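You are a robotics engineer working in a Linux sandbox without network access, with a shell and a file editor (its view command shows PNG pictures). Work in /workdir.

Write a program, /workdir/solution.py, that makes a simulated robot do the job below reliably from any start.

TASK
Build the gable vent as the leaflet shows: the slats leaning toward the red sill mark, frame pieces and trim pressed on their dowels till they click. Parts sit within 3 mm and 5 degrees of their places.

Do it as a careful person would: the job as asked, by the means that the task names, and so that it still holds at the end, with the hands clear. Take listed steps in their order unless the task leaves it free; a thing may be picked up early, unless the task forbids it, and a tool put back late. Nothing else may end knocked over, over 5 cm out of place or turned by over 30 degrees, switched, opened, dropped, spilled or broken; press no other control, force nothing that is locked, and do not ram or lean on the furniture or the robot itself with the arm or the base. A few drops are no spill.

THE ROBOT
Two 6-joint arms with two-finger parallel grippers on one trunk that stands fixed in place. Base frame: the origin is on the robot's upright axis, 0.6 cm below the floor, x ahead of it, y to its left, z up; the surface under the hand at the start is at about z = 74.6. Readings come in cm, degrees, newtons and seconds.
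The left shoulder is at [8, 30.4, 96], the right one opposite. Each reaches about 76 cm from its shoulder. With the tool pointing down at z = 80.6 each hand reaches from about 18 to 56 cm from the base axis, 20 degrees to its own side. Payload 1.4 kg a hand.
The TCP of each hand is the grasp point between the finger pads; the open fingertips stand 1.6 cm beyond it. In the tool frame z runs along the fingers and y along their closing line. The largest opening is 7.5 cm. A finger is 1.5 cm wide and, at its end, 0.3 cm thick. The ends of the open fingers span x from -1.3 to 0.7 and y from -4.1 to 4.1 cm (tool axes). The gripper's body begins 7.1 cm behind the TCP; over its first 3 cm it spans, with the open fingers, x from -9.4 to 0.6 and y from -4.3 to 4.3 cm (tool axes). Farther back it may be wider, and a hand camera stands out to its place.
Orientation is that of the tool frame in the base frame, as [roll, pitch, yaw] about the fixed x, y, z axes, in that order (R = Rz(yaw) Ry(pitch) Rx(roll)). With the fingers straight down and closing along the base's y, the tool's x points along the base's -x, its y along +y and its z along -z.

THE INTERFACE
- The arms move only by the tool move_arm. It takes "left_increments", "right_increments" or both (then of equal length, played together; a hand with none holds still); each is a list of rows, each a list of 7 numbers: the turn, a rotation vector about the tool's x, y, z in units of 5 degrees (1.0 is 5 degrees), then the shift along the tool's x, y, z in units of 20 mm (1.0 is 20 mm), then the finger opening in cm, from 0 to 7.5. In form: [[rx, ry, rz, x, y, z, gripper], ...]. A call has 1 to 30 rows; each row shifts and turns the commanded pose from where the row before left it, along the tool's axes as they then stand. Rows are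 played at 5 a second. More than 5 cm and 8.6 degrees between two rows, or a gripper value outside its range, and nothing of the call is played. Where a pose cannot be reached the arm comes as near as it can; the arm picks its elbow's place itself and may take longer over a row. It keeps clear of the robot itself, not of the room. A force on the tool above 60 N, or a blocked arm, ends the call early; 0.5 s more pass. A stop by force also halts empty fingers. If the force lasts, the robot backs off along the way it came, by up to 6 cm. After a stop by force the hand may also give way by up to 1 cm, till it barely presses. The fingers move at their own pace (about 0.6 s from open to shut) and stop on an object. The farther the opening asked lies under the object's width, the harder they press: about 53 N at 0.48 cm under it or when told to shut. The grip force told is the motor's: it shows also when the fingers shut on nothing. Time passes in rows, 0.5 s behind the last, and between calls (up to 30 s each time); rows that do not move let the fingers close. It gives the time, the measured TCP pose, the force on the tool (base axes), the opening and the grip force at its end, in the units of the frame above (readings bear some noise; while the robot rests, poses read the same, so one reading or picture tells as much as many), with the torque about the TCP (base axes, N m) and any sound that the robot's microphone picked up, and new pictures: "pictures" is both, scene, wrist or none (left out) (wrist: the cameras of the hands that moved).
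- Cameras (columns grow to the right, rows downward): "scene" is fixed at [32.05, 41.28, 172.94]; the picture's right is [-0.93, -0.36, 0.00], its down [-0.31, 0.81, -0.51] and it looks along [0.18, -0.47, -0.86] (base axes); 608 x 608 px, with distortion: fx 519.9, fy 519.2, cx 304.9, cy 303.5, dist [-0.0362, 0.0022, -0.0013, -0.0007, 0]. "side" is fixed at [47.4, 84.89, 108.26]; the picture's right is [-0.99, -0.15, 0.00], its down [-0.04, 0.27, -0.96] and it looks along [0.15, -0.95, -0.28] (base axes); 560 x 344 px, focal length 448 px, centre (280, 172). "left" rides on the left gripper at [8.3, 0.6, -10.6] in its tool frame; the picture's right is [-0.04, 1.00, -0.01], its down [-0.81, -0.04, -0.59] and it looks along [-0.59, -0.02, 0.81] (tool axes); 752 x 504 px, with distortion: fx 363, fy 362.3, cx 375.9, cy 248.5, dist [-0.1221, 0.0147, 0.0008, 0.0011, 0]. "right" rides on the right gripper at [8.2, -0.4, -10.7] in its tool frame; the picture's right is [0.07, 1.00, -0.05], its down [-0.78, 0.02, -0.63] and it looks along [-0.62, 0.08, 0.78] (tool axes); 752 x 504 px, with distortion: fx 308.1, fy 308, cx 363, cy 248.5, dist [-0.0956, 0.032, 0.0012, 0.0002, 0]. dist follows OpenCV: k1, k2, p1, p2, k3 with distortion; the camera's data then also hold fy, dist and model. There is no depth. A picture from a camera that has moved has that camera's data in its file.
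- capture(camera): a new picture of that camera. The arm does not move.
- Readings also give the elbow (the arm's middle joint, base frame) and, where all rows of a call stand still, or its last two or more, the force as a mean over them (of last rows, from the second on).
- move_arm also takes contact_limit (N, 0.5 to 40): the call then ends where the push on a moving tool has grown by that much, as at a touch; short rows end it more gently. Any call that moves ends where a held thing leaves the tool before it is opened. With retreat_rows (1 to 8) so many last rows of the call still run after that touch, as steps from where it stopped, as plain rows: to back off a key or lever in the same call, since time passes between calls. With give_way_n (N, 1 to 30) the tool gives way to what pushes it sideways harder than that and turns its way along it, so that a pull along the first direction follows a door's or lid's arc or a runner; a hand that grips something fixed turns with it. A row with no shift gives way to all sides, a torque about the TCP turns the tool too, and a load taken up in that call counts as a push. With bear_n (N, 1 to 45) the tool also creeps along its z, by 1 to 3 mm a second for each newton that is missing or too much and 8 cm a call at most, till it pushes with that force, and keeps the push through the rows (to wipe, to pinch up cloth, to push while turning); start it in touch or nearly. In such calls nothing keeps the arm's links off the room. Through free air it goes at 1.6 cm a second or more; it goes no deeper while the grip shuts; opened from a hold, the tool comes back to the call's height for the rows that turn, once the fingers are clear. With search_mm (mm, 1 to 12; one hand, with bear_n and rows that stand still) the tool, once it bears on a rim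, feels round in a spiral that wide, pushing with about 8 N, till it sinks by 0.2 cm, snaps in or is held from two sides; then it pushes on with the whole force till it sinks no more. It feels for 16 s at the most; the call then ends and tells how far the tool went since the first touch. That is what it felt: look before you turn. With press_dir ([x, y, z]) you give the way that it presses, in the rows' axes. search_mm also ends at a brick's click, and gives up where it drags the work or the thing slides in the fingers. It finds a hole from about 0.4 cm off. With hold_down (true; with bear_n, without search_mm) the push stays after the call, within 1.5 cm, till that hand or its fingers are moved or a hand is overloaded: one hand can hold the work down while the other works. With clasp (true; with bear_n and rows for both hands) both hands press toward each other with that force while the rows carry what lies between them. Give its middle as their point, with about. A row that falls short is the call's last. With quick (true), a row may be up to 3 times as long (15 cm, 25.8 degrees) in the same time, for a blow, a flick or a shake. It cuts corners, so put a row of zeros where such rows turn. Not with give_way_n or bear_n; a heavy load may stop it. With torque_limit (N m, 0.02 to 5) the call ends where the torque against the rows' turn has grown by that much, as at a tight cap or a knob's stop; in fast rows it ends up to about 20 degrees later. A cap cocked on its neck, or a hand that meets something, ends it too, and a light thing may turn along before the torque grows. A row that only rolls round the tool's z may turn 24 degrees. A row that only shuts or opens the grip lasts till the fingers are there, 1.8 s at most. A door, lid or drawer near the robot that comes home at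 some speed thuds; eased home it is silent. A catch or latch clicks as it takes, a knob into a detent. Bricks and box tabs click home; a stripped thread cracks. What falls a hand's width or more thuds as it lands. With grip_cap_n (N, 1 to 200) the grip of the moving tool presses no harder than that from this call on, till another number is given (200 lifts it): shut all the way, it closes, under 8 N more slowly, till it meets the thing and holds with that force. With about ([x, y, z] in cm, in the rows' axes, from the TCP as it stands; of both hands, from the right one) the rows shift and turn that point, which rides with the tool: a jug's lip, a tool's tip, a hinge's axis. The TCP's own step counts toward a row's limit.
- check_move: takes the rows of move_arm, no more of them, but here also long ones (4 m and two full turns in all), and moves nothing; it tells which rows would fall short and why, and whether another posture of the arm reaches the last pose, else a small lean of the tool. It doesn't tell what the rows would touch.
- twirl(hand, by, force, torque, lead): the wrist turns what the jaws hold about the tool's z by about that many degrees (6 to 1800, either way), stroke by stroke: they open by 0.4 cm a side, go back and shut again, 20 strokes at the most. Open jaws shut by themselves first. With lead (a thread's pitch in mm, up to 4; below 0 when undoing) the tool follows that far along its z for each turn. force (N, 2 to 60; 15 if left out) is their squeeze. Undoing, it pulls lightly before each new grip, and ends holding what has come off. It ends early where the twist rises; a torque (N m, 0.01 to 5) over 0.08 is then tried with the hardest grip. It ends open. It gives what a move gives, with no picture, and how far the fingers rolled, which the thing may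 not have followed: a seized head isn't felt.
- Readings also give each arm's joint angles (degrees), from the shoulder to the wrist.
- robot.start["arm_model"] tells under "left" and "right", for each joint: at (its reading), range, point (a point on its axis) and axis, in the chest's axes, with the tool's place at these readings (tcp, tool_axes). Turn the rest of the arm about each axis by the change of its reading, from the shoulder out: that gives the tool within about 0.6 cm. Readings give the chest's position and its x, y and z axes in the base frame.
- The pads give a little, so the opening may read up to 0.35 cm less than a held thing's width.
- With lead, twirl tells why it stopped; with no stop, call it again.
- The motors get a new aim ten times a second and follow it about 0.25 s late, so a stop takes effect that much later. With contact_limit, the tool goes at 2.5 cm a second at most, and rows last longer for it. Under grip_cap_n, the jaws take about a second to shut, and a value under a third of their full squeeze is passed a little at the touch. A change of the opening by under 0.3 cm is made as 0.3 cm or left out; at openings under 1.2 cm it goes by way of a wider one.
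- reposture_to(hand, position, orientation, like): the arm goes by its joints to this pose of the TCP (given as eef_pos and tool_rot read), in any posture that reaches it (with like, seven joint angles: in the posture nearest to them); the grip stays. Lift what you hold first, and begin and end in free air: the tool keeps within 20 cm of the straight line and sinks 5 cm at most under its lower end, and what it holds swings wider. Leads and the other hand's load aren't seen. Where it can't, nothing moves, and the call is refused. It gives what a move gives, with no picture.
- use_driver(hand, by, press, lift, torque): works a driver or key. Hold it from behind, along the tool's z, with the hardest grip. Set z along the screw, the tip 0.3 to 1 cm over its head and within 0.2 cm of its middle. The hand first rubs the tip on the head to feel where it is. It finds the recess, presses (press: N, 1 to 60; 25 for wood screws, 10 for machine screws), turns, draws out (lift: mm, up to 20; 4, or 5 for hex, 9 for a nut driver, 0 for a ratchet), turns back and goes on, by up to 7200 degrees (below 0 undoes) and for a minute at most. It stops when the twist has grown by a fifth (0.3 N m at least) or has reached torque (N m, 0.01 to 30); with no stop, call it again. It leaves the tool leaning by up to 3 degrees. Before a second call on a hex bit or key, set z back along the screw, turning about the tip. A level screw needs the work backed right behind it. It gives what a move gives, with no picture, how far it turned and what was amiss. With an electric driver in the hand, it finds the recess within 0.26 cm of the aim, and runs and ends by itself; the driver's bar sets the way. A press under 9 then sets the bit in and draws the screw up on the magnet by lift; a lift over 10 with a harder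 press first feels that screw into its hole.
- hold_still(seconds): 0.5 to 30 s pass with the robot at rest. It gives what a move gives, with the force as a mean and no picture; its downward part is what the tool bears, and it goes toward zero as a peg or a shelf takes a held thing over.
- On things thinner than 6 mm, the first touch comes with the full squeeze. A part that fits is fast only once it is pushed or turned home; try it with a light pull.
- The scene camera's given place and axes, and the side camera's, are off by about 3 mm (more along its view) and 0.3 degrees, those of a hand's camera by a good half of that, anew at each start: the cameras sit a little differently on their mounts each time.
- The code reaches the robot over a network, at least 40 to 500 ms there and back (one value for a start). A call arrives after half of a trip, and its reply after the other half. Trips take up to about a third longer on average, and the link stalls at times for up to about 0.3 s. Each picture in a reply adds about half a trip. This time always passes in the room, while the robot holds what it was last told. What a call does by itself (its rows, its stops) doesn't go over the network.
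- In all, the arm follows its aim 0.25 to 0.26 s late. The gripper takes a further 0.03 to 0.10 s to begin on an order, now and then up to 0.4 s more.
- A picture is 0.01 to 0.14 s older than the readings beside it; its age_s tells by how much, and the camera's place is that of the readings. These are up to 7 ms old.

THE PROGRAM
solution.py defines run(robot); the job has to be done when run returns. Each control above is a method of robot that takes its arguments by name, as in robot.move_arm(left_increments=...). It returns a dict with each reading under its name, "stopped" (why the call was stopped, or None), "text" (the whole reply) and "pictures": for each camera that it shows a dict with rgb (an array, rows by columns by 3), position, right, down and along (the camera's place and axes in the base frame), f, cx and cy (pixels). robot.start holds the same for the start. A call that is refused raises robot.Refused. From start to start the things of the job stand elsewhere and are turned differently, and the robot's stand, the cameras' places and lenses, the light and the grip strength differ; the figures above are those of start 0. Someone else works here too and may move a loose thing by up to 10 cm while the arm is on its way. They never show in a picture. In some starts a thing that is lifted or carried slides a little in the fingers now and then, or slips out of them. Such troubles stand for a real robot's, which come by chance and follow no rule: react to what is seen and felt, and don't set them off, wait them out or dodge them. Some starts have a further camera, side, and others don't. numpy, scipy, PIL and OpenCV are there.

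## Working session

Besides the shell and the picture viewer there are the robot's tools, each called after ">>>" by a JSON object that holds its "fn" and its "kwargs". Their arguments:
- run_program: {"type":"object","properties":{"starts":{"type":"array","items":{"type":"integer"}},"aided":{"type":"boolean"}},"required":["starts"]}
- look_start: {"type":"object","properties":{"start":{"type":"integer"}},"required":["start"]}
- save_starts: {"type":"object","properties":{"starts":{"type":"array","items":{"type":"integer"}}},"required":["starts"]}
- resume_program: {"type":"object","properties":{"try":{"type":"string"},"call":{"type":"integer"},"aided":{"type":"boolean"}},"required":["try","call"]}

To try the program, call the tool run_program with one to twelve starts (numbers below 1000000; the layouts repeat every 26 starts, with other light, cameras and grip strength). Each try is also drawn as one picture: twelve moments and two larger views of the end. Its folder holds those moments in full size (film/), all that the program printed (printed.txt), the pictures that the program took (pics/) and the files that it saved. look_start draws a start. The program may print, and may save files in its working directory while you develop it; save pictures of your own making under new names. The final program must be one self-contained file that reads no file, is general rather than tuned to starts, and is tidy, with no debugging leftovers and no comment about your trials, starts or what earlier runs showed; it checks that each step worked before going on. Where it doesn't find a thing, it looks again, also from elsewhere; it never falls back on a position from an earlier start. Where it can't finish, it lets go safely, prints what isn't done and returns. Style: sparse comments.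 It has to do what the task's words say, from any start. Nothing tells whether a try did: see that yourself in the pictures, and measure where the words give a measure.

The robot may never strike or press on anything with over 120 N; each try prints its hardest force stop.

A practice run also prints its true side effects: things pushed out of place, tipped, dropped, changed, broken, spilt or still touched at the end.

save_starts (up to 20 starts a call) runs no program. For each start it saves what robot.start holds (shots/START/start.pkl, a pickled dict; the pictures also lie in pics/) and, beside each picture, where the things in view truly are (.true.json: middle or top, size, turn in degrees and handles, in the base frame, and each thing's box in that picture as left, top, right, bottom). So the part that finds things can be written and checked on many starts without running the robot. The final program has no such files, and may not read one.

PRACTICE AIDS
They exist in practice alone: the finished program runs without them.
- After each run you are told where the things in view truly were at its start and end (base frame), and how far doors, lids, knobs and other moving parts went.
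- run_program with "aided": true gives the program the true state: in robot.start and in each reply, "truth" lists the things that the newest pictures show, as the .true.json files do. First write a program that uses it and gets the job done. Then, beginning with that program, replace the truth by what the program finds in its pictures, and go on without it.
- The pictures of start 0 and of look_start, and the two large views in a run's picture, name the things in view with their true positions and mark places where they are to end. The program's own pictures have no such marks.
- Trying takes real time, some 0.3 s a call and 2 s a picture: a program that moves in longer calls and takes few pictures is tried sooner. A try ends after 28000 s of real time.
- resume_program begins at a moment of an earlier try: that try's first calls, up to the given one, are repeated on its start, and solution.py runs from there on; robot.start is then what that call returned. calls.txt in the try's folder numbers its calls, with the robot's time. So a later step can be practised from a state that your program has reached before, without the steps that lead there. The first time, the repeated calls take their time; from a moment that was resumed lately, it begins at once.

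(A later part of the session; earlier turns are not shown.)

```bash
cd /workdir && cat src/j_job.py
```

```text
# ---------------------------------------------------------------- the job

# One corner goes in first and is laid against its wall, then the other end comes down: depth, tilt, shift along the part.
THREADING = np.array([(0.1, 4, -0.25), (0.4, 4, -0.25), (0.4, 4, -0.25), (0.4, 4, 0), (0.4, 4, 0.2), (0.4, 3, 0.22),
                      (0.45, 2, 0.22), (0.5, 1, 0.22), (0.55, 0, 0.18)])


class Fitting:
    """A part's way into its seat: at the height `walls` it gets between its neighbours, at `pins` onto its dowels."""

    def __init__(self, world, seat, part, flip):
        self.world, self.seat, self.part, self.flip = world, seat, part, flip
        lean = np.radians(LEAN)
        walls = {"slat": JAMB[2] / np.cos(lean) + SLAT[2] + SLAT[0] * np.tan(lean), "rail": 2 * JAMB[2],
                 "short trim": 2 * LONG_TRIM[2]}
        self.walls, self.pins = world.size * walls.get(part.kind, 0), world.size * DOWEL_HEIGHT * (part.kind != "slat")
        self.top, self.feet = max(self.walls, self.pins), np.array([(0, -0.8, -1), (0, 0.8, -1)]) * part.shape.half
        self.up = self.pose(0)[:3, 2]

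    def pose(self, height, tilt=0.0, along=0.0):
        """A tilt raises the end at -y if it is positive, the other one if not. A slat ducks under its slots' upper lips."""
        corner = np.array([0, np.sign(tilt), -1]) * self.part.shape.half
        across = 0 if self.pins else np.interp(self.walls - height, (0.3, 0.55, 0.9, 1.8), (-0.04, -0.15, -0.15, 0))
        return self.world.seat_pose(self.seat) @ twist(np.array([-tilt, 0, 0, across, along, height]), corner) @ self.flip

    def tool(self, *place):
        return self.pose(*place) @ inv(self.part.local)

    @property
    def ends(self):
        return apply(self.part.local, self.feet)

    def offsets(self):
        return apply(inv(self.pose(0)) @ self.part.pose, self.feet) - self.feet

    def heights(self):
        return self.offsets() @ self.pose(0)[2, :3] / self.up[2]

    def entered(self):
        return (abs(self.offsets()) < (0.45, 0.45, 0.85 * self.pins or 3)).all()


class Job(Surveyor):
    def __init__(self, robot):
        super().__init__(robot)
        self.seats = leaflet()

    def build(self):
        for seat in self.seats:
            self.persist(seat)
        self.park()

    def persist(self, seat):
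        mishap, self.clicked = None, False
        for attempt in range(16):
            try:
                for arm in self.arms.values():
                    if arm.held and attempt % 2 == 0:
                        self.set_down(arm)
                if mishap or self.world.edge is None or self.planner.spot_cost(self.world.frame.pose[None], [seat])[0] > NO:
                    self.survey(mishap and mishap.place)
                    self.bring_frame()
                return self.fill(seat)
            except Mishap as error:
                print(mishap := error)
        raise mishap

    def fill(self, seat):
        fitting, seen = self.occupant(seat), 0
        for arm in self.arms.values() if fitting else ():
            if arm.held:
                self.set_down(arm)
            seen = self.oversee(arm, fitting.part, fitting.part.pose, seen)
        if not seat.part:
            holder = next((arm for arm in self.arms.values() if arm.held), None)
            self.secure(fitting or self.mount(self.get_ready(holder or self.fetch(seat), seat), seat))
        self.check(seat.part, 0.5)

    def occupant(self, seat):
        for part in self.world.known():
            if part.kind == seat.kind and not isinstance(part.parent, Arm):
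                for fitting in (Fitting(self.world, seat, part, flip) for flip in part.shape.flips[:2]):
                    if fitting.entered():
                        return fitting
        return None

    def close_on(self, part, grasp):
        """Takes hold of a part that lies free or is held out by the other hand."""
        world, arm, giver = self.world, grasp.arm, part.parent if isinstance(part.parent, Arm) else None

        def tool(back):
            return part.pose @ grasp.tool @ shift(-back * Z)

        if not giver:
            self.park(world.other(arm))
        arm.opening, planned, skew = grasp.opening, part.middle, apart(grasp.tool, grasp.squared)[1]
        self.travel(arm, arm.solve(tool(grasp.depth + 3.5)))
        part.doubt(0.4, 0.08)
        views = self.confirm(part, arm.side, giver.side if giver else "scene")
        loose = () if self.surveyed else world.known(part, *world.boards, *world.stack(world.frame))
        neighbours = [body for body in loose if norm(body.middle - planned) < 20]
        shifted = norm(part.middle - planned) > (2.5 if self.surveyed else 1)
        if not giver and (shifted or any(gone([body], views) for body in neighbours)):
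            raise Mishap(f"things have moved near the {part.kind}", planned)
        try:
            self.glide(arm, tool(grasp.depth + 0.7))
            self.settle(arm, tool(grasp.depth + 0.7), 0.13, loose=arm.pose[:3, 2], tries=3)
            self.glide(arm, tool(0), 0.7)
            if self.settle(arm, tool(0), 0.15, tries=2) > 0.6:
                raise Mishap(f"the fingers didn't get round the {part.kind}", planned)
            pose = part.pose
            self.grip(arm, 0)
            if not -0.5 < arm.width - grasp.width < 0.35 + skew / 20:
                raise Mishap(f"missed the {part.kind}", planned)
        except Mishap:
            self.planner.failed_grasps.append(tool(0))
            self.grip(arm, grasp.opening)
            self.withdraw(arm, -arm.pose[:3, 2], grasp.depth + 3.5)
            raise
        offset = (inv(arm.pose) @ pose @ grasp.tool)[:3, 3] * (1, 0, 1)
        part.put(arm.pose @ shift(offset) @ inv(grasp.squared), np.array((0.7, 2, 0.7)) + skew / 4,
                 np.array((0.15, 0.1, 0.15)) + skew / 60, arm, arm.pose)
        arm.held, arm.clasp, self.surveyed = part, min(arm.width, grasp.width), False
        if giver:
            self.let_go(giver, 2.5)
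            self.withdraw(giver, -giver.pose[:3, 2], 6)

    def let_go(self, arm, wider):
        arm.held = None
        self.grip(arm, arm.width + wider)

    def withdraw(self, arm, direction, distance):
        """Moves straight out, then bends toward the shoulder as far as the reach demands."""
        home = unit((shoulder(arm.side) - arm.pose[:3, 3]) * (1, 1, 0))
        share = np.linspace(0, 1, int(distance / 1.2) + 3)[1:, None]
        paths = [arm.solve(shift(part * distance * (share * direction + share ** 2 * bend * home)) @ arm.pose)
                 for part in (1, 0.6, 0.3) for bend in (0, 0.2, 0.5, 1)]
        self.follow(arm, next((p for p in paths if slack(p).min() > min(0, slack(arm.q) - 1)), paths[-1]))

    def set_down(self, arm):
        part, tool = arm.held, self.planner.resting_place(arm)
        self.travel(arm, arm.solve(shift(8 * Z) @ tool))
        self.glide(arm, shift(-0.4 * Z) @ tool, 0.7)
        part.forget()
        self.let_go(arm, 1.5)
        self.withdraw(arm, unit(Z - arm.pose[:3, 2]), 8)

    def bring_frame(self):
        """Slides the frame to where the hands reach the seats that are left."""
        world, frame, seats = self.world, self.world.frame, [seat for seat in self.seats if not seat.part]
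        for _ in range(0 if any(arm.held for arm in self.arms.values()) else 6):
            way = self.planner.frame_way(seats, 0.5 if len(world.stack(frame)) == 1 else 4)
            grasp, way = self.planner.frame_grasp(way) if len(way) > 1 else (None, way)
            if not grasp:
                return
            arm, tight = grasp.arm, self.planner.side_room(way[1:]).min() < 0.7
            self.close_on(frame, grasp)
            goal = shift((world.table + frame.shape.half[2] - way[-1, 2, 3]) * Z) @ way[-1]
            stops = [frame.pose, *way[1:]]
            try:
                self.follow(arm, arm.solve(np.vstack([line(a, b, 1.2, 4) for a, b in zip(stops, stops[1:])]) @ inv(frame.local)))
            finally:
                frame.put(goal, (0.02, 0.02, 3), (0.7, 0.7, 0.02))
                self.let_go(arm, grasp.opening - arm.width)
                self.withdraw(arm, unit(Z - arm.pose[:3, 2]), 9)
                if tight:
                    self.mistrust(frame.middle)
            self.confirm(frame, arm.side, "scene")
            if tight:
                self.survey()

    def fetch(self, seat):
        parts = [part for part in self.world.known() if part.kind == seat.kind and not part.fixed]
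        parts = [part for part in parts if self.world.over_frame(part)] or parts
        options = [(grasp, part) for part in parts if (grasp := self.planner.first_grasp(part, seat)) and grasp.cost < NO]
        if not options:
            if parts and self.surveyed:
                self.draw(parts[0])
            raise Mishap(f"no grasp on a {seat.kind}", parts[0].middle if parts else None)
        grasp, part = min(options, key=lambda o: o[0].cost)
        self.close_on(part, grasp)
        self.lift(grasp.arm, grasp)
        return grasp.arm

    def poise(self, part, place, newtons, stroke=0 * Z):
        """Brings the shut fingers over a place of a part; gives the arm, its pose in touch, and the place in tool axes."""
        cost, arm, tool = self.planner.pressing(apply(part.pose, place), newtons, stroke)
        if cost >= NO:
            raise Mishap(f"no way to press the {part.kind}", part.middle)
        grip = inv(part.pose) @ tool
        self.park(self.world.other(arm))
        arm.opening = 0
        self.travel(arm, arm.solve(shift(3 * Z) @ tool))
        self.confirm(part, arm.side)
        return arm, part.pose @ grip, apply(inv(grip), place)

    def touch(self, arm, tool):
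        self.glide(arm, shift(0.7 * Z) @ tool)
        self.settle(arm, shift(0.3 * Z) @ tool, 0.12, loose=Z, tries=3)

    def draw(self, part):
        place, stroke = self.planner.stroking(part)
        arm, tool, point = self.poise(part, place, 4, stroke)
        self.touch(arm, tool)
        rows = np.arange(28)
        forces = np.outer(np.interp(rows, (0, 2, 25, 27), (0, 4, 4, 0)), 0.3 * unit(stroke) - Z)
        self.push(arm, shift(np.outer(ramp(rows, 3, 24), stroke)) @ tool, forces, point)
        self.withdraw(arm, Z, 7)

    def lift(self, arm, grasp):
        """Takes the held part up, or puts it back if something else comes along."""
        world, part, start, askew = self.world, arm.held, arm.pose, arm.width > grasp.width + 0.04
        bases = [world.frame] if world.over_frame(part) else world.boards if askew else []
        for rise in (2.5, 5) if askew else (7,):
            self.withdraw(arm, Z, rise)
            if arm.width > grasp.width + 0.35 or (arm.tool(arm.goal) - arm.pose)[2, 3] > 3 or self.came_along(arm, *bases):
                self.put_back(arm, start, grasp.opening - arm.width)
                self.planner.failed_grasps.append(start)
                raise Mishap(f"the {part.kind} doesn't come free", part.middle)

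    def came_along(self, arm, *bases):
        views = self.look(arm.side, "scene") if bases else []
        return any(gone(self.world.stack(base), views) and not self.trace_on_table(base, views) for base in bases)

    def put_back(self, arm, tool, wider):
        self.glide(arm, tool, 0.5)
        arm.held.put(tool @ arm.held.local, 3, 0.5)
        self.let_go(arm, wider)
        self.withdraw(arm, -arm.pose[:3, 2], 7)

    def get_ready(self, arm, seat):
        """Passes the part from hand to hand till one holds it so that it can be seated."""
        part = arm.held
        for limit in (14, 20, 30, NO):
            part.doubt((0.5, 3, 0.5), (0.25, 0.05, 0.25), arm.pose)
            self.confirm(part, arm.side, "scene")
            cost = self.planner.seating(arm, seat)[0]
            if cost < limit:
                return arm
            _, pose, grasp = self.planner.handover(arm, part, seat, inv(part.local)[None], arm.width, np.zeros(1))
            if (grasp.cost >= NO or limit == NO) and cost < NO + 12:
                return arm
            if grasp.cost >= NO or limit == NO:
                self.set_down(arm)
                raise Mishap(f"no way to hand the {part.kind} over", arm.pose[:3, 3])
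            self.travel(arm, arm.solve(pose @ inv(part.local)))
            part.doubt((0.5, 3, 0.5), (0.2, 0.05, 0.2), arm.pose)
            self.confirm(part, arm.side, "scene")
            if norm(apply(part.pose, part.shape.hull) - apply(pose, part.shape.hull)).max() < 2:
                self.close_on(part, grasp)
                self.park(arm)
                arm = grasp.arm

    def mount(self, arm, seat):
        """Sets the held part onto its dowels or into its slots, and lets go."""
        world, part = self.world, arm.held
        _, flip, release = self.planner.seating(arm, seat)
        fitting, self.clicked = Fitting(world, seat, part, flip), False
        self.park(world.other(arm))
        self.travel(arm, arm.solve(fitting.tool(fitting.top + 2.5)))
        try:
            self.insert(arm, fitting, release + 0.2)
        except Mishap:
            if not self.clicked:
                self.back_out(arm, fitting)
                raise
        part.put(fitting.pose(0.2 if fitting.pins else 0), (1, 0.3, 0.1), (0.03, 0.05, 0.3 + release), world.frame)
        self.let_go(arm, 0.8)
        self.withdraw(arm, fitting.up, 7)
        return fitting

    def back_out(self, arm, fitting):
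        """Lifts the part out, rocking it so that the frame doesn't come along."""
        start, inside = arm.pose, arm.held and fitting.heights().min() < fitting.top - 0.2
        heights = np.arange(0.3, min(fitting.top, 4), 0.3)
        tools = shift(np.outer(heights, fitting.up)) @ start @ turn("y", 4 * np.sin(3 * heights))
        if inside and slack(arm.solve(tools)).min() > 0:
            self.push(arm, tools, np.zeros((len(tools), 3)), Z)
        self.withdraw(arm, fitting.up, 6)
        if inside and fitting.pins and self.came_along(arm, self.world.frame):
            self.put_back(arm, start, 0.8)

    def oversee(self, helper, part, pose, seen=0, postures=()):
        """Brings the free hand's camera to where it sees a side of a part that will be at this pose."""
        spots = grid((-1, 1), (-1, -0.5, 0.5, 1), (-1, 1))
        sides = unit(spots * (1, 0.2, 0) @ pose[:3, :3].T + 0.55 * Z)
        shown = sides[:, 2] > 0.2
        return self.watch(helper, apply(pose, spots[shown] * part.shape.half), sides[shown], 8, seen, postures)

    def check(self, part, doubt):
        """Looks with both hands at a part and at the frame, either of which may have been shifted."""
        frame = self.world.frame
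        if isinstance(part.parent, Arm):
            part.doubt(doubt * np.array((0.3, 4, 0.3)), doubt * np.array((0.35, 0.02, 0.35)), part.parent.pose)
        frame.doubt((0, 0, 0.5 * doubt), (0.2 * doubt, 0.2 * doubt, 0))
        if gone(self.world.stack(frame), self.confirm(part, *self.arms)):
            raise Mishap("the frame has moved", frame.middle)

    def insert(self, arm, fitting, last):
        postures, seen = [arm.solve(fitting.tool(height)) for height in (fitting.top, -1)], 0
        threading = THREADING * ((1.6, 1.3, 1.2) if fitting.part.kind == "rail" else 1)
        first = max((1, -1), key=lambda end: slack(arm.solve(fitting.tool(fitting.top + 1, 4 * end))))
        for attempt in range(10):
            if attempt % 5 == 0:
                seen = self.oversee(self.world.other(arm), fitting.part, fitting.pose(fitting.top), seen, postures)
                self.check(fitting.part, 1.3)
            height = fitting.heights().max()
            if self.clicked or height < last + (min(0.4 + attempt / 20, 0.56) if fitting.pins else 0.9):
                return
            if self.planner.seating(arm, fitting.seat)[0] > NO + 12:
                break
            outside, end = 0 < fitting.walls < height + (0.25 if fitting.pins else 1.2), first * (1, -1, -1, 1)[attempt % 4]
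            if outside or fitting.pins:
                height, lean = (fitting.walls, threading[0, 1:] * end) if outside else (fitting.pins, ())
                if attempt == 0 or outside:
                    self.glide(arm, fitting.tool(height + 0.8, *lean), 0.6)
                    self.settle(arm, fitting.tool(height + 0.45, *lean), 0.12, fitting.ends, fitting.up, 3)
                    self.check(fitting.part, 0.25)
                stray = shift(RANDOM.normal(0, 0.012 * attempt, 3) * (1, 1, 0))
                self.settle(arm, stray @ fitting.tool(height + 0.2, *lean), 0.07 + 0.03 * outside, fitting.ends, fitting.up, 10)
            if outside:
                self.push(arm, [fitting.tool(height - depth, tilt * end, along * end) for depth, tilt, along in threading],
                          0 * threading, Z)
                height -= threading[-1, 0]
            if fitting.pins:
                goal = fitting.pins + 0.6 if height > fitting.pins + 1 else last
                self.slide(arm, fitting, height, goal, (3.5 if goal == last else 1.5) + attempt / 2)
            else:
                self.feed(arm, fitting, height, last, attempt)
            self.check(fitting.part, 1)
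        raise Mishap(f"the {fitting.seat.name} doesn't go in", self.world.frame.middle)

    def slide(self, arm, fitting, start, end, newtons):
        """Pushes a part in along its way, and eases off where it has got to."""
        share = np.linspace(0, 1, 7 + int(start - end))[1:]
        self.push(arm, [fitting.tool(start + (end - start) * s ** 1.3) for s in share],
                  -np.outer(newtons * share ** 2.5, fitting.up), fitting.ends.mean(0))
        height = np.clip(fitting.heights().mean() + 0.1, end, fitting.top)
        self.push(arm, [fitting.tool(height)] * 2, -np.outer((newtons / 2, 0.3), fitting.up), fitting.ends.mean(0))

    def feed(self, arm, fitting, start, end, attempt):
        """Wriggles a slat down its slots in short strokes, as one that catches would drag the frame along."""
        share, wriggle = np.linspace(0, 1, 7)[1:], np.array((1, 1, -0.5, -0.5, 0.5, 0)) * (0.5 + attempt / 6)
        upper_side = unit(Z - fitting.up[2] * fitting.up)
        for length in (1.4, 1.8, 2.4):
            goal = max(start - length, end)
            self.push(arm, [fitting.tool(start + (goal - start) * s) for s in share],
                      np.outer(wriggle, upper_side) - np.outer(share * (0.5 + attempt / 3), fitting.up), fitting.ends.mean(0))
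            start = np.clip(fitting.heights().mean(), end, fitting.top)
            if goal == end or start > goal + 0.7:
                break
        dragged = abs(fitting.offsets()[:, 0].mean())
        self.world.frame.doubt((0, 0, dragged), (0.7 * dragged, 0.7 * dragged, 0))
        self.push(arm, [fitting.tool(start)] * 2, np.zeros((2, 3)), Z)

    def secure(self, fitting):
        """Presses a part home: till it clicks or, a slat, till it is seen to be down."""
        part, frame = fitting.part, self.world.frame
        (centre, half), holes = part.shape.boxes[0], part.shape.holes
        span = holes[0] if fitting.pins else 0.6 * half * Y
        presses = [(0, 52), (1, 36), (-1, 36), (0, 60)]
        while not self.clicked:
            self.check(part, 0.5)
            if not presses or not fitting.pins and fitting.heights().max() < 0.25:
                break
            share, most = presses.pop(0)
            place = span * (1, share, 0) + (centre + half) * Z
            self.press(fitting, place, range(12, most + 1, 8) if fitting.pins else (3, most / 6))
            part.doubt((1, 0.2, 0), (0, 0, 0.2))
        if not fitting.pins:
            if fitting.heights().max() > 0.5:
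                raise Mishap(f"{fitting.seat.name} isn't down", part.middle)
            part.put(fitting.pose(0), (0.3, 2, 0.3), 0.08, frame)
        elif self.clicked:
            part.put(fitting.pose(0), 0.15, 0.03, frame)
        else:
            if "trim" in part.kind:  # its two faces look much alike, and it only clicks with the beads up
                part.put(part.pose @ turn("y", 180), 1, 0.1)
            raise Mishap(f"the {fitting.seat.name} didn't click", part.middle)
        part.fixed, fitting.seat.part = True, part

    def press(self, fitting, place, forces):
        """Bears on a place of a part with the shut fingers, harder and harder."""
        part, newtons = fitting.part, 0
        arm, tool, point = self.poise(part, place, forces[-1] * 0.7)
        if not fitting.entered():
            raise Mishap(f"the {fitting.seat.name} has left its place", part.middle)
        try:
            self.touch(arm, tool)
            for force in forces:
                self.push(arm, [tool] * 3, -np.outer(np.linspace(newtons, force, 3), Z), point)
                newtons = force
                if self.clicked:
                    break
            self.push(arm, [tool] * 7, -np.outer(np.linspace(newtons, 0, 7), Z), point)
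        except Mishap as mishap:
            print(mishap)
        self.withdraw(arm, Z, 7)
        if not self.clicked:
            self.oversee(self.world.other(arm), part, part.pose)

    def give_up(self):
        for step, arm in itertools.product((self.set_down, self.park), self.arms.values()):
            try:
                if arm.held or step == self.park:
                    step(arm)
            except Exception as error:
                print(error)


def run(robot):
    job = Job(robot)
    try:
        job.build()
    except Exception as error:
        print("Stopping:", error)
        job.give_up()
    missing = [seat.name for seat in job.seats if not seat.part]
    print("Not done: " + ", ".join(missing) if missing else "The vent is built.")
```

```bash
cd /workdir && cat src/e_world.py src/b_shapes.py
```

```text
# ---------------------------------------------------------------- the work table as it is believed to be

# The robot's platform, mast and shoulders, as boxes.
TRUNK = np.array([[(0, 0, 82), (16, 45, 5.5)], [(0, 0, 130), (5, 5, 45)], *([shoulder(side), (6.5, 7, 7)] for side in SIDE)])
SCREEN_TINT = (0.99, 1, 1.035)
SIGHTING_FLOOR = np.diag([0.05, 0.05, 0.05, 0.012, 0.012, 0.012, 0.001]) ** 2


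class Sighting:
    """What one picture tells about one body's pose relative to the camera."""

    def __init__(self, world, view, body, fit):
        self.world, self.view, self.body, self.size = world, view, body, world.size
        self.quality, self.count, self.relative = fit.quality, fit.count, inv(view.pose) @ fit.pose
        axes = np.eye(7)
        axes[:6, :6] = spread(1, 1, fit.pose)
        info, pull = 1.5 * axes.T @ fit.info @ axes, 1.5 * axes.T @ fit.pull
        soften = np.linalg.inv(np.eye(7) + info @ SIGHTING_FLOOR)
        values, vectors = np.linalg.eigh(soften @ info)
        values = np.sqrt(np.maximum(values, 1e-6))
        self.scale, self.residual = (vectors * values).T, vectors.T @ soften @ pull / values

    def __call__(self):
        camera, pose = self.view.camera, self.body.pose
        J = spread(1, 1, pose).T @ (self.body.jacobian(pose[:3, 3]) - camera.jacobian(pose[:3, 3]))
        off = np.r_[between(np.eye(4), inv(pose) @ camera.pose @ self.relative), self.size - self.world.size]
        return self.scale @ np.vstack([J, self.world.rows[0]]), self.residual + self.scale @ off


class World:
    def __init__(self, start):
        self.belief, self.size, self.table, self.shapes = Belief(), 1.02, 74.5, {}
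        self.rows = self.belief.enrol(np.diag([0.04, 1.0]), self.correct)
        self.correct(np.zeros(2))
        self.arms = {side: Arm(self.belief, side, start) for side in SIDE}
        self.overhead = Placed(self.belief)
        self.overhead.put(View(start["pictures"]["scene"]).pose, 0.3, (0.3, 0.3, 0.6))
        self.bodies = [Body(self.belief, kind, self.shapes) for kind, count in KIT.items() for _ in range(count)]
        # The arms stay short of what may stand behind the farthest thing of the kit.
        self.edge, self.farthest, self.gains = None, 62, {}
        self.frame, self.boards, self.parts = self.bodies[0], self.bodies[1:3], self.bodies[3:]

    def correct(self, step):
        self.size, self.table = self.size + step[0], self.table + step[1]
        self.shapes.update({kind: shape.scaled(self.size) for kind, shape in SHAPES.items()})

    def known(self, *but):
        return [body for body in self.bodies if body.local is not None and body not in but]

    def stack(self, body):
        return [body, *(b for b in self.known() if b.parent is body)]

    def other(self, arm):
        return self.arms[OTHER[arm.side]]

    def seat_pose(self, seat):
        return self.frame.pose @ seat.local(self.size)

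    def over_frame(self, part):
        return (abs(apply(inv(self.frame.pose) @ part.pose, part.shape.hull)) < self.frame.shape.half - 1)[:, :2].all(1).any()

    def inland(self, points):
        """How far points lie behind the table's near edge."""
        return points[..., :2] @ self.edge[:2] - self.edge[2]

    def lay_flat(self, body):
        """Takes in that a body lies on the table."""
        def measure():
            J, up = body.jacobian(body.middle), body.pose[:3, 2]
            half = body.shape.half[2]
            H = np.array([J[0], J[1], J[5] - self.rows[1] - half * self.rows[0]])
            z = np.array([np.degrees(up[1]), -np.degrees(up[0]), self.table + half - body.middle[2]])
            return H / 0.02, z / 0.02
        self.belief.learn([measure])

    def view(self, name, picture):
        view = View(picture)
        view.arm = self.arms.get(name)
        view.camera = view.arm.camera if view.arm else self.overhead
        view.pose, view.q = view.camera.pose, view.arm and view.arm.q
        view.gain = self.gains.get(view.camera, 1)
        for arm in self.arms.values():
            block(view, arm.hulls(), 5 if arm is view.arm else 2)
        return view

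    def balance_colours(self, views):
        """Takes each camera's colour cast out, going by the frame's grey screen."""
        points, others = apply(self.frame.pose, self.frame.shape.patches[0][1] * self.frame.shape.half), self.known(self.frame)
        for camera in {view.camera for view in views} - set(self.gains):
            own = [view for view in views if view.camera is camera]
            greys = np.vstack([lookup(view.rgb, view.project(points))[view.sees(points, others)] for view in own])
            if len(greys) > 8:
                self.gains[camera] = np.clip(np.median(greys[:, 1:2] / (greys + 0.1), 0) * SCREEN_TINT, 0.8, 1.25)
                for view in own:
                    view.gain = self.gains[camera]

    def together(self, body, anchor):
        root, vent = self.belief.root(body.jacobian(body.middle) - anchor.jacobian(body.middle)), self.stack(self.frame)
        return (body in vent) == (anchor in vent) and np.linalg.norm(root[:3]) / 20 + np.linalg.norm(root[3:]) < 0.3

    def study(self, views, focus=None):
        """Matches the bodies to each picture, group by rigid group, then the one in focus to all pictures at once."""
        for view in views:
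            if view.arm:
                view.arm.visit(view.q)
            view.pose, view.met = view.camera.pose, {}
            still = {body: body.at(body.pose) for body in self.known()}
            shown = {body: outline(view, thing, [t for t in still.values() if t is not thing], 7)[2].sum()
                     for body, thing in still.items() if body is not focus}
            waiting = sorted((body for body in shown if shown[body] >= 12), key=shown.get, reverse=True)
            while waiting:
                groups = [[b for b in waiting if self.together(b, anchor)] for anchor in waiting[:4]]
                group = max(groups, key=lambda bodies: sum(map(shown.get, bodies)))
                waiting = [body for body in waiting if body not in group]
                self.sight([view], group)
        if focus:
            self.sight(views, [focus], focus.parent is not self.frame)
        for arm in self.arms.values():
            arm.visit(arm.q)

    def sight(self, views, group, restless=False):
        pivot = np.mean([body.middle for body in group], 0)
        roots = [self.belief.root(group[0].jacobian(pivot) - view.camera.jacobian(pivot)) for view in views]
        root = np.hstack([max(roots, key=np.linalg.norm), spread(0.1, 0.04)])
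        things, others = [b.at(b.pose) for b in group], [b.at(b.pose) for b in self.known(*group)]
        whole, sightings = None, []
        for widen in (0.9, 4):
            if whole is None or whole.quality < (0.65 if restless else 0.45):
                draws = int(np.clip(1500 * np.linalg.norm(root[:3]) * widen, 300, 9000))
                fit = Fit(views, things, others, root * widen, pivot, draws=draws)
                whole = fit if whole is None or fit.quality > whole.quality + 0.08 else whole
        things = [t.at(whole.motion @ t.pose) for t in things]
        for view, (body, thing) in itertools.product(views, zip(group, things)):
            fit = Fit([view], [thing], things + others, spread(0.4, 0.08), draws=0, rounds=1, fine=True)
            view.met[body] = fit.met
            if min(whole.quality, fit.quality) > 0.36 and fit.count >= 12:
                sightings.append(Sighting(self, view, body, fit))
        surprises = [self.belief.surprise(*sighting()) for sighting in sightings if sighting.quality > 0.5]
        if restless and max(surprises, default=0) > 6:
            group[0].doubt(3, 0.5)
        elif group[0] in self.stack(self.frame) and whole.count > 100 and min(surprises, default=0) > 5:
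            self.frame.doubt((0, 0, 3), (1, 1, 0))
        sightings = [sighting for sighting in sightings if self.belief.surprise(*sighting()) < 9]
        if sightings:
            self.belief.learn(sightings)
        for view in views:
            view.pose = view.camera.pose

    def trace(self, views, body, starts, least, degrees, cm, axes=None):
        """Seeks a body and what rides on it from each of several starting poses, and tells whether it was found."""
        group = self.stack(body)
        others, root = [b.at(b.pose) for b in self.known(*group)], spread(degrees, cm, axes)
        fits = [Fit(views, [b.at(pose @ inv(body.pose) @ b.pose) for b in group], others, root, spacing=9) for pose in starts]
        best = max(fits, key=lambda fit: fit.quality * fit.count / (fit.count + 15))
        if best.quality > least:
            body.put(best.pose, np.divide(degrees, 5), np.divide(cm, 5), body.parent, axes)
        return best.quality > least

    def set_right(self, views, part):
        """Turns a part's believed pose over if its dowels show on the other side, and tells whether it did."""
        others = [b.at(b.pose) for b in self.known(part)]
        for view in views if len(part.shape.dowels) == 2 and not part.fixed else ():
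            if part in view.met and agreement(view.met[part]) > 0.5:
                for_it, against = (joinery(view, part.at(pose), others) for pose in part.pose @ turn("x", (0, 180)))
                part.right_way_up = min(part.right_way_up + for_it - against, 1.5)
        if part.right_way_up > -0.15:
            return False
        part.put(part.pose @ turn("x", 180), 1, 0.1, part.parent)
        part.right_way_up *= -1
        return True

    def set_sill(self, views):
        """Turns the bare frame's believed pose round if the red mark shows at its other end."""
        frame, others = self.frame, self.known(self.frame)
        here, there = (sum(view.likeness("red", view.project(mark)) @ view.sees(mark, others) for view in views)
                       for mark in apply(frame.pose @ turn("z", (0, 180)), frame.shape.patches[1][1] * frame.shape.half))
        if there > here + 3 and len(self.stack(frame)) == 1:
            frame.put(frame.pose @ turn("z", 180), 1, 0.15)
            self.lay_flat(frame)

    def clearance(self, points, radii, things):
        """For each cloud of balls, its gap to the bounds of the work space, then to each thing; 3 cm at most."""
        radii = np.broadcast_to(radii, points.shape[:-1])
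        gaps = np.full((len(points), len(things) + 1), 3.0)
        floor = np.minimum(np.minimum(points[..., 2] - self.table, self.farthest - points[..., 0]) - radii, 3)
        close = points[..., 0] < 27
        floor[close] = np.minimum(floor[close], box_distance(points[close], TRUNK) - radii[close] - 0.5)
        gaps[:, 0] = floor.min(1)
        low, high = (points - radii[..., None]).min(1) - 3, (points + radii[..., None]).max(1) + 3
        for k, thing in enumerate(things, 1):
            pose, solids = thing.pose, thing.shape.solids
            corners = apply(pose, (solids[:, None, 0] + CORNERS * solids[:, None, 1]).reshape(-1, 3))
            clouds = np.flatnonzero(((low < corners.max(0)) & (high > corners.min(0))).all(1))
            i, j = np.nonzero(points[clouds, :, 2] - radii[clouds] < corners[:, 2].max() + 3)
            i = clouds[i]
            local = apply(inv(pose), points[i, j])
            near = (abs(local) - (abs(solids[:, 0]) + solids[:, 1]).max(0)).max(1) - radii[i, j] < 3
            np.minimum.at(gaps[:, k], i[near], box_distance(local[near], solids) - radii[i, j][near])
        return gaps

    def hand_clearance(self, tools, width, things):
        return self.clearance(hand_points(tools, width), HAND_SKIN[:, 3], things)


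# ---------------------------------------------------------------- the kit, at its nominal size

FRAME, WINDOW, WINDOW_DEPTH = (10.99, 14.0, 0.555), (6.95, 10.61), 0.82
SILL_MARK = (2.335, 12.845, 13.81)
JAMB, RAIL, SLAT = (1.12, 12.625, 2.325), (0.928, 6.854, 2.325), (0.36, 7.36, 2.5)
LONG_TRIM, SHORT_TRIM, BEAD = (1.86, 13.56, 0.725), (1.86, 6.395, 0.725), (0.37, 0.25)
BOARD, SIGN = (12.61, 14.95, 0.374), (4.62, 0.24, 1.95)
JAMB_DOWEL, RAIL_DOWEL, JAMB_INSET = (8.32, 9.37), (4.21, 11.71), 0.288
DOWEL_RADIUS, DOWEL_HEIGHT, DOWEL_CHAMFER, HOLE_RADIUS = 0.35, 1.0, 0.12, 0.384
SLOT_PITCH, SLOT_DEPTH, SLOT_HALF, SLOT_FLARE, LEAN = 4.024, 0.58, 0.503, 0.178, 35.0
KIT = {"frame": 1, "board": 2, "left jamb": 1, "right jamb": 1, "rail": 2, "slat": 5, "long trim": 2, "short trim": 2}
CORNERS = grid((-1, 1), (-1, 1), (-1, 1))


class Shape:
    """The boxes that a thing fills and the edges that it shows. x runs across it, y along it, z up."""

    def __init__(self, material, half, flips=""):
        self.material, self.half = material, np.array(half, float)
        self.flips = np.array([np.eye(4)] + [turn(axis, 180) for axis in flips])
        self.boxes, self.dowels, self.holes, self.samples = [], [], [], []
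        # Which material shows where, in units of half, and what share of it is enough.
        self.patches = [(material, grid((-0.7, 0, 0.7), np.linspace(-0.92, 0.92, 9), (-0.6, 0.6)), 0.85)]

    def edge(self, a, b, face=(0, 0, 0), other_face=(0, 0, 0), weight=1.0):
        a, b = np.array(a, float), np.array(b, float)
        length = norm(b - a)
        n = max(1, int(length / 0.25))
        self.samples.append([[*(a + t * (b - a)), *((b - a) / n), *face, *other_face, weight, min(t, 1 - t) * length]
                             for t in (np.arange(n) + 0.5) / n])

    def box(self, centre, half, skip=lambda middle: False, coloured=True):
        centre, half = np.array(centre, float), np.array(half, float)
        self.boxes.append([centre, half])
        for k, s, t in itertools.product(range(3), (-1, 1), (-1, 1)):
            along, u, v = np.roll(np.eye(3), -k, 0)
            middle = s * u + t * v
            if not skip(middle):
                ends = (centre + (middle + end * along) * half for end in (-1, 1))
                self.edge(*ends, -s * u * coloured, -t * v * coloured)

    def hole(self, centre):
        self.holes.append(centre)
        self.samples.append([[*(centre + HOLE_RADIUS * out), *(np.cross(Z, out) * 0.2), *out, 0, 0, 0, 2.5, 0.08]
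                             for out in turn("z", range(0, 360, 30))[:, :3, 0]])

    def finish(self):
        s, self.lines = np.vstack(self.samples), np.concatenate([[k] * len(run) for k, run in enumerate(self.samples)])
        self.points, self.steps, self.faces = s[:, :3], s[:, 3:6], s[:, 6:12].reshape(-1, 2, 3)
        self.weights, self.room = s[:, 12], s[:, 13]
        self.boxes = np.array(self.boxes)
        self.dowels, self.holes = (np.reshape(p, (-1, 3)) for p in (self.dowels, self.holes))
        a = np.radians(np.arange(0, 360, 15))
        rings = [(DOWEL_RADIUS, 0), (DOWEL_RADIUS, DOWEL_HEIGHT - 2 * DOWEL_CHAMFER),
                 (DOWEL_RADIUS - DOWEL_CHAMFER, DOWEL_HEIGHT)]
        self.dowel_rings = np.array([np.c_[r * np.cos(a), r * np.sin(a), 0 * a + z] for r, z in rings])
        pin = np.array([DOWEL_RADIUS, DOWEL_RADIUS, DOWEL_HEIGHT / 2])
        self.solids = np.array([*self.boxes, *([p + pin * Z, pin] for p in self.dowels)])
        skin = grid(*(np.linspace(-1, 1, int(h / 0.7) + 2) for h in self.half))
        self.hull = np.vstack([skin[(abs(skin) == 1).sum(1) > 1] * self.half, self.dowels + DOWEL_HEIGHT * Z])
        return self

    def scaled(self, size):
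        shape = copy.copy(self)
        for name in ("half", "points", "steps", "room", "boxes", "dowels", "holes", "dowel_rings", "solids", "hull"):
            setattr(shape, name, getattr(self, name) * size)
        return shape


def frame_shape():
    (w, l, t), (ww, wl), (mark, inner, outer) = FRAME, WINDOW, SILL_MARK
    s = Shape("pine", FRAME)
    s.box((0, 0, 0), FRAME)
    s.boxes = [[(0, 0, -WINDOW_DEPTH / 2), (ww, wl, t - WINDOW_DEPTH / 2)]]
    for k in (-1, 1):
        s.boxes += [[(k * (w + ww) / 2, 0, 0), ((w - ww) / 2, l, t)], [(0, k * (l + wl) / 2, 0), (ww, (l - wl) / 2, t)]]
        for a, b, out in (((k * ww, -wl), (k * ww, wl), k * X), ((-ww, k * wl), (ww, k * wl), k * Y)):
            s.edge((*a, t), (*b, t), out)
            s.edge((*a, t - WINDOW_DEPTH), (*b, t - WINDOW_DEPTH), weight=0.3)
        s.dowels += [(k * x, j * y, t) for x, y in (JAMB_DOWEL, RAIL_DOWEL) for j in (-1, 1)]
        s.edge((k * mark, -inner, t), (k * mark, -outer, t), k * X, weight=2)
    s.edge((-mark, -inner, t), (mark, -inner, t), Y, weight=2)
    s.patches = [("screen", grid(np.linspace(-0.8, 0.8, 4) * ww, np.linspace(-0.85, 0.85, 6) * wl, [0]) / FRAME, 0.7),
                 ("red", grid(np.linspace(-0.9, 0.9, 12) * mark, [-(inner + outer) / 2], [t]) / FRAME, 0.4)]
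    return s.finish()


def jamb_shape(inward):
    t, l, h = JAMB
    s = Shape("pine", JAMB)
    s.box((0, 0, 0), JAMB, skip=lambda m: m[0] == inward and m[2] != 0)
    x, floor, slope, back = inward * t, inward * (t - SLOT_DEPTH), np.tan(np.radians(LEAN)), -inward * X
    top, bottom = [-l], [-l]
    for y in SLOT_PITCH * np.arange(-2, 3):
        for k in (-1, 1):
            wall = y + k * SLOT_HALF
            top.append(wall - h * slope + k * SLOT_FLARE)
            bottom.append(wall + h * slope)
            s.edge((x, bottom[-1], -h), (x, wall - (h - 0.8) * slope, h - 0.8), k * Y)
            s.edge((x, top[-1], h), (floor, top[-1], h), k * Y)
        s.edge((floor, top[-2], h), (floor, top[-1], h), back)
    for ends, z in ((top + [l], h), (bottom + [l], -h)):
        for a, b in zip(ends[::2], ends[1::2]):
            s.edge((x, a, z), (x, b, z), back, -np.sign(z) * Z)
    for k in (-1, 1):
        s.dowels.append((-inward * JAMB_INSET, k * JAMB_DOWEL[1], h))
        s.hole((-inward * JAMB_INSET, k * JAMB_DOWEL[1], -h))
    return s.finish()


def rail_shape():
    s = Shape("pine", RAIL, "z")
    s.box((0, 0, 0), RAIL)
    for k in (-1, 1):
        s.dowels.append((0, k * RAIL_DOWEL[0], RAIL[2]))
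        s.hole((0, k * RAIL_DOWEL[0], -RAIL[2]))
    return s.finish()


def slat_shape():
    s = Shape("cedar", SLAT, "zxy")
    s.box((0, 0, 0), SLAT)
    return s.finish()


def trim_shape(half, hole):
    (w, l, h), inner, bead = half, half[0] - BEAD[0], BEAD[1]
    s = Shape("white", half, "z")
    s.box((0, 0, -bead / 2), (w, l, h - bead / 2), skip=lambda m: m[2] == 1)
    for k in (-1, 1):
        s.boxes.append([(k * (w + inner) / 2, 0, h - bead / 2), ((w - inner) / 2, l, bead / 2)])
        s.edge((k * w, -l, h), (k * w, l, h), -k * X, -Z)
        s.edge((-inner, k * l, h - bead), (inner, k * l, h - bead), -k * Y, -Z)
    for z, k in itertools.product((-h, h - bead), (-1, 1)):
        s.hole((0, k * hole, z))
    return s.finish()


def board_shape():
    s = Shape("green", BOARD)
    s.box((0, 0, 0), BOARD)
    s.box((0, BOARD[1] - SIGN[1], BOARD[2] + SIGN[2]), SIGN, coloured=False)
    s.patches = [("green", grid(*[np.linspace(-0.93, 0.93, 9)] * 2, [1]), 0.3)]
    return s.finish()


SHAPES = {"frame": frame_shape(), "board": board_shape(), "left jamb": jamb_shape(1), "right jamb": jamb_shape(-1),
          "rail": rail_shape(), "slat": slat_shape(), "long trim": trim_shape(LONG_TRIM, JAMB_DOWEL[1]),
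          "short trim": trim_shape(SHORT_TRIM, RAIL_DOWEL[0])}


class Seat:
    """A part's place on the frame, whose sill is at -y."""

    def __init__(self, name, kind, place, attitude=np.eye(4)):
        self.name, self.kind, self.place, self.attitude, self.part = name, kind, np.array(place), attitude, None

    def local(self, size):
        return shift(self.place * size) @ self.attitude


def leaflet():
    low, high = FRAME[2] + JAMB[2], FRAME[2] + 2 * JAMB[2] + LONG_TRIM[2]
    across, sides, ends = turn("z", 90), (("left", -1), ("right", 1)), (("head", 1), ("sill", -1))
    return [*(Seat(f"{n} jamb", f"{n} jamb", (k * (JAMB_DOWEL[0] - JAMB_INSET), 0, low)) for n, k in sides),
            *(Seat(f"{n} rail", "rail", (0, k * RAIL_DOWEL[1], low), across) for n, k in ends),
            *(Seat(f"slat {k + 3}", "slat", (0, k * SLOT_PITCH, low), turn("x", LEAN) @ across) for k in range(2, -3, -1)),
            *(Seat(f"{n} trim", "long trim", (k * JAMB_DOWEL[0], 0, high)) for n, k in sides),
            *(Seat(f"{n} trim", "short trim", (0, k * RAIL_DOWEL[1], high), across) for n, k in ends)]


class Thing:
    def __init__(self, kind, shape, pose):
        self.kind, self.shape, self.pose = kind, shape, pose

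    @property
    def middle(self):
        return self.pose[:3, 3]

    def at(self, pose):
        return Thing(self.kind, self.shape, pose)


def box_distance(points, solids):
    out = abs(points[..., None, :] - solids[:, 0]) - solids[:, 1]
    return (norm(np.maximum(out, 0)) + np.minimum(out.max(-1), 0)).min(-1)
```

```bash
cd /workdir && ls && cat runs/039_start130/printed.txt && ls runs/039_start130
```

```text
__pycache__
ba.pkl
ba.py
bd.py
bm.py
build.py
bv.py
cam.py
ck.py
cm.py
col.npy
col.py
dev.py
dr.py
dv.py
ed.py
em.py
em2.py
em3.py
fm.py
fr.py
fw.py
gw.py
hook.py
hv.py
inj.py
kin.py
lay.py
lb
lf.py
lg
lib.py
mont.py
ov
pics
pk.py
pv
reg.pkl
reg.py
resume.txt
rp.py
runs
sd.py
sg.py
shots
smoke.py
solution.py
src
start0
sv.py
svc.py
t1.py
t2.py
t3.py
t4.py
t_a.py
t_b.py
t_data.py
t_f.py
t_force.py
t_fric.py
t_r.py
t_r2.py
t_s.py
tr.py
tt.py
un.py
v
wr.py
xr.py
the slat isn't where it should be
the slat doesn't come free
things have moved near the slat
no way to hand the slat over
no way to hand the slat over
The vent is built.
calls.txt
film
film.png
pics
printed.txt
solution.py
```

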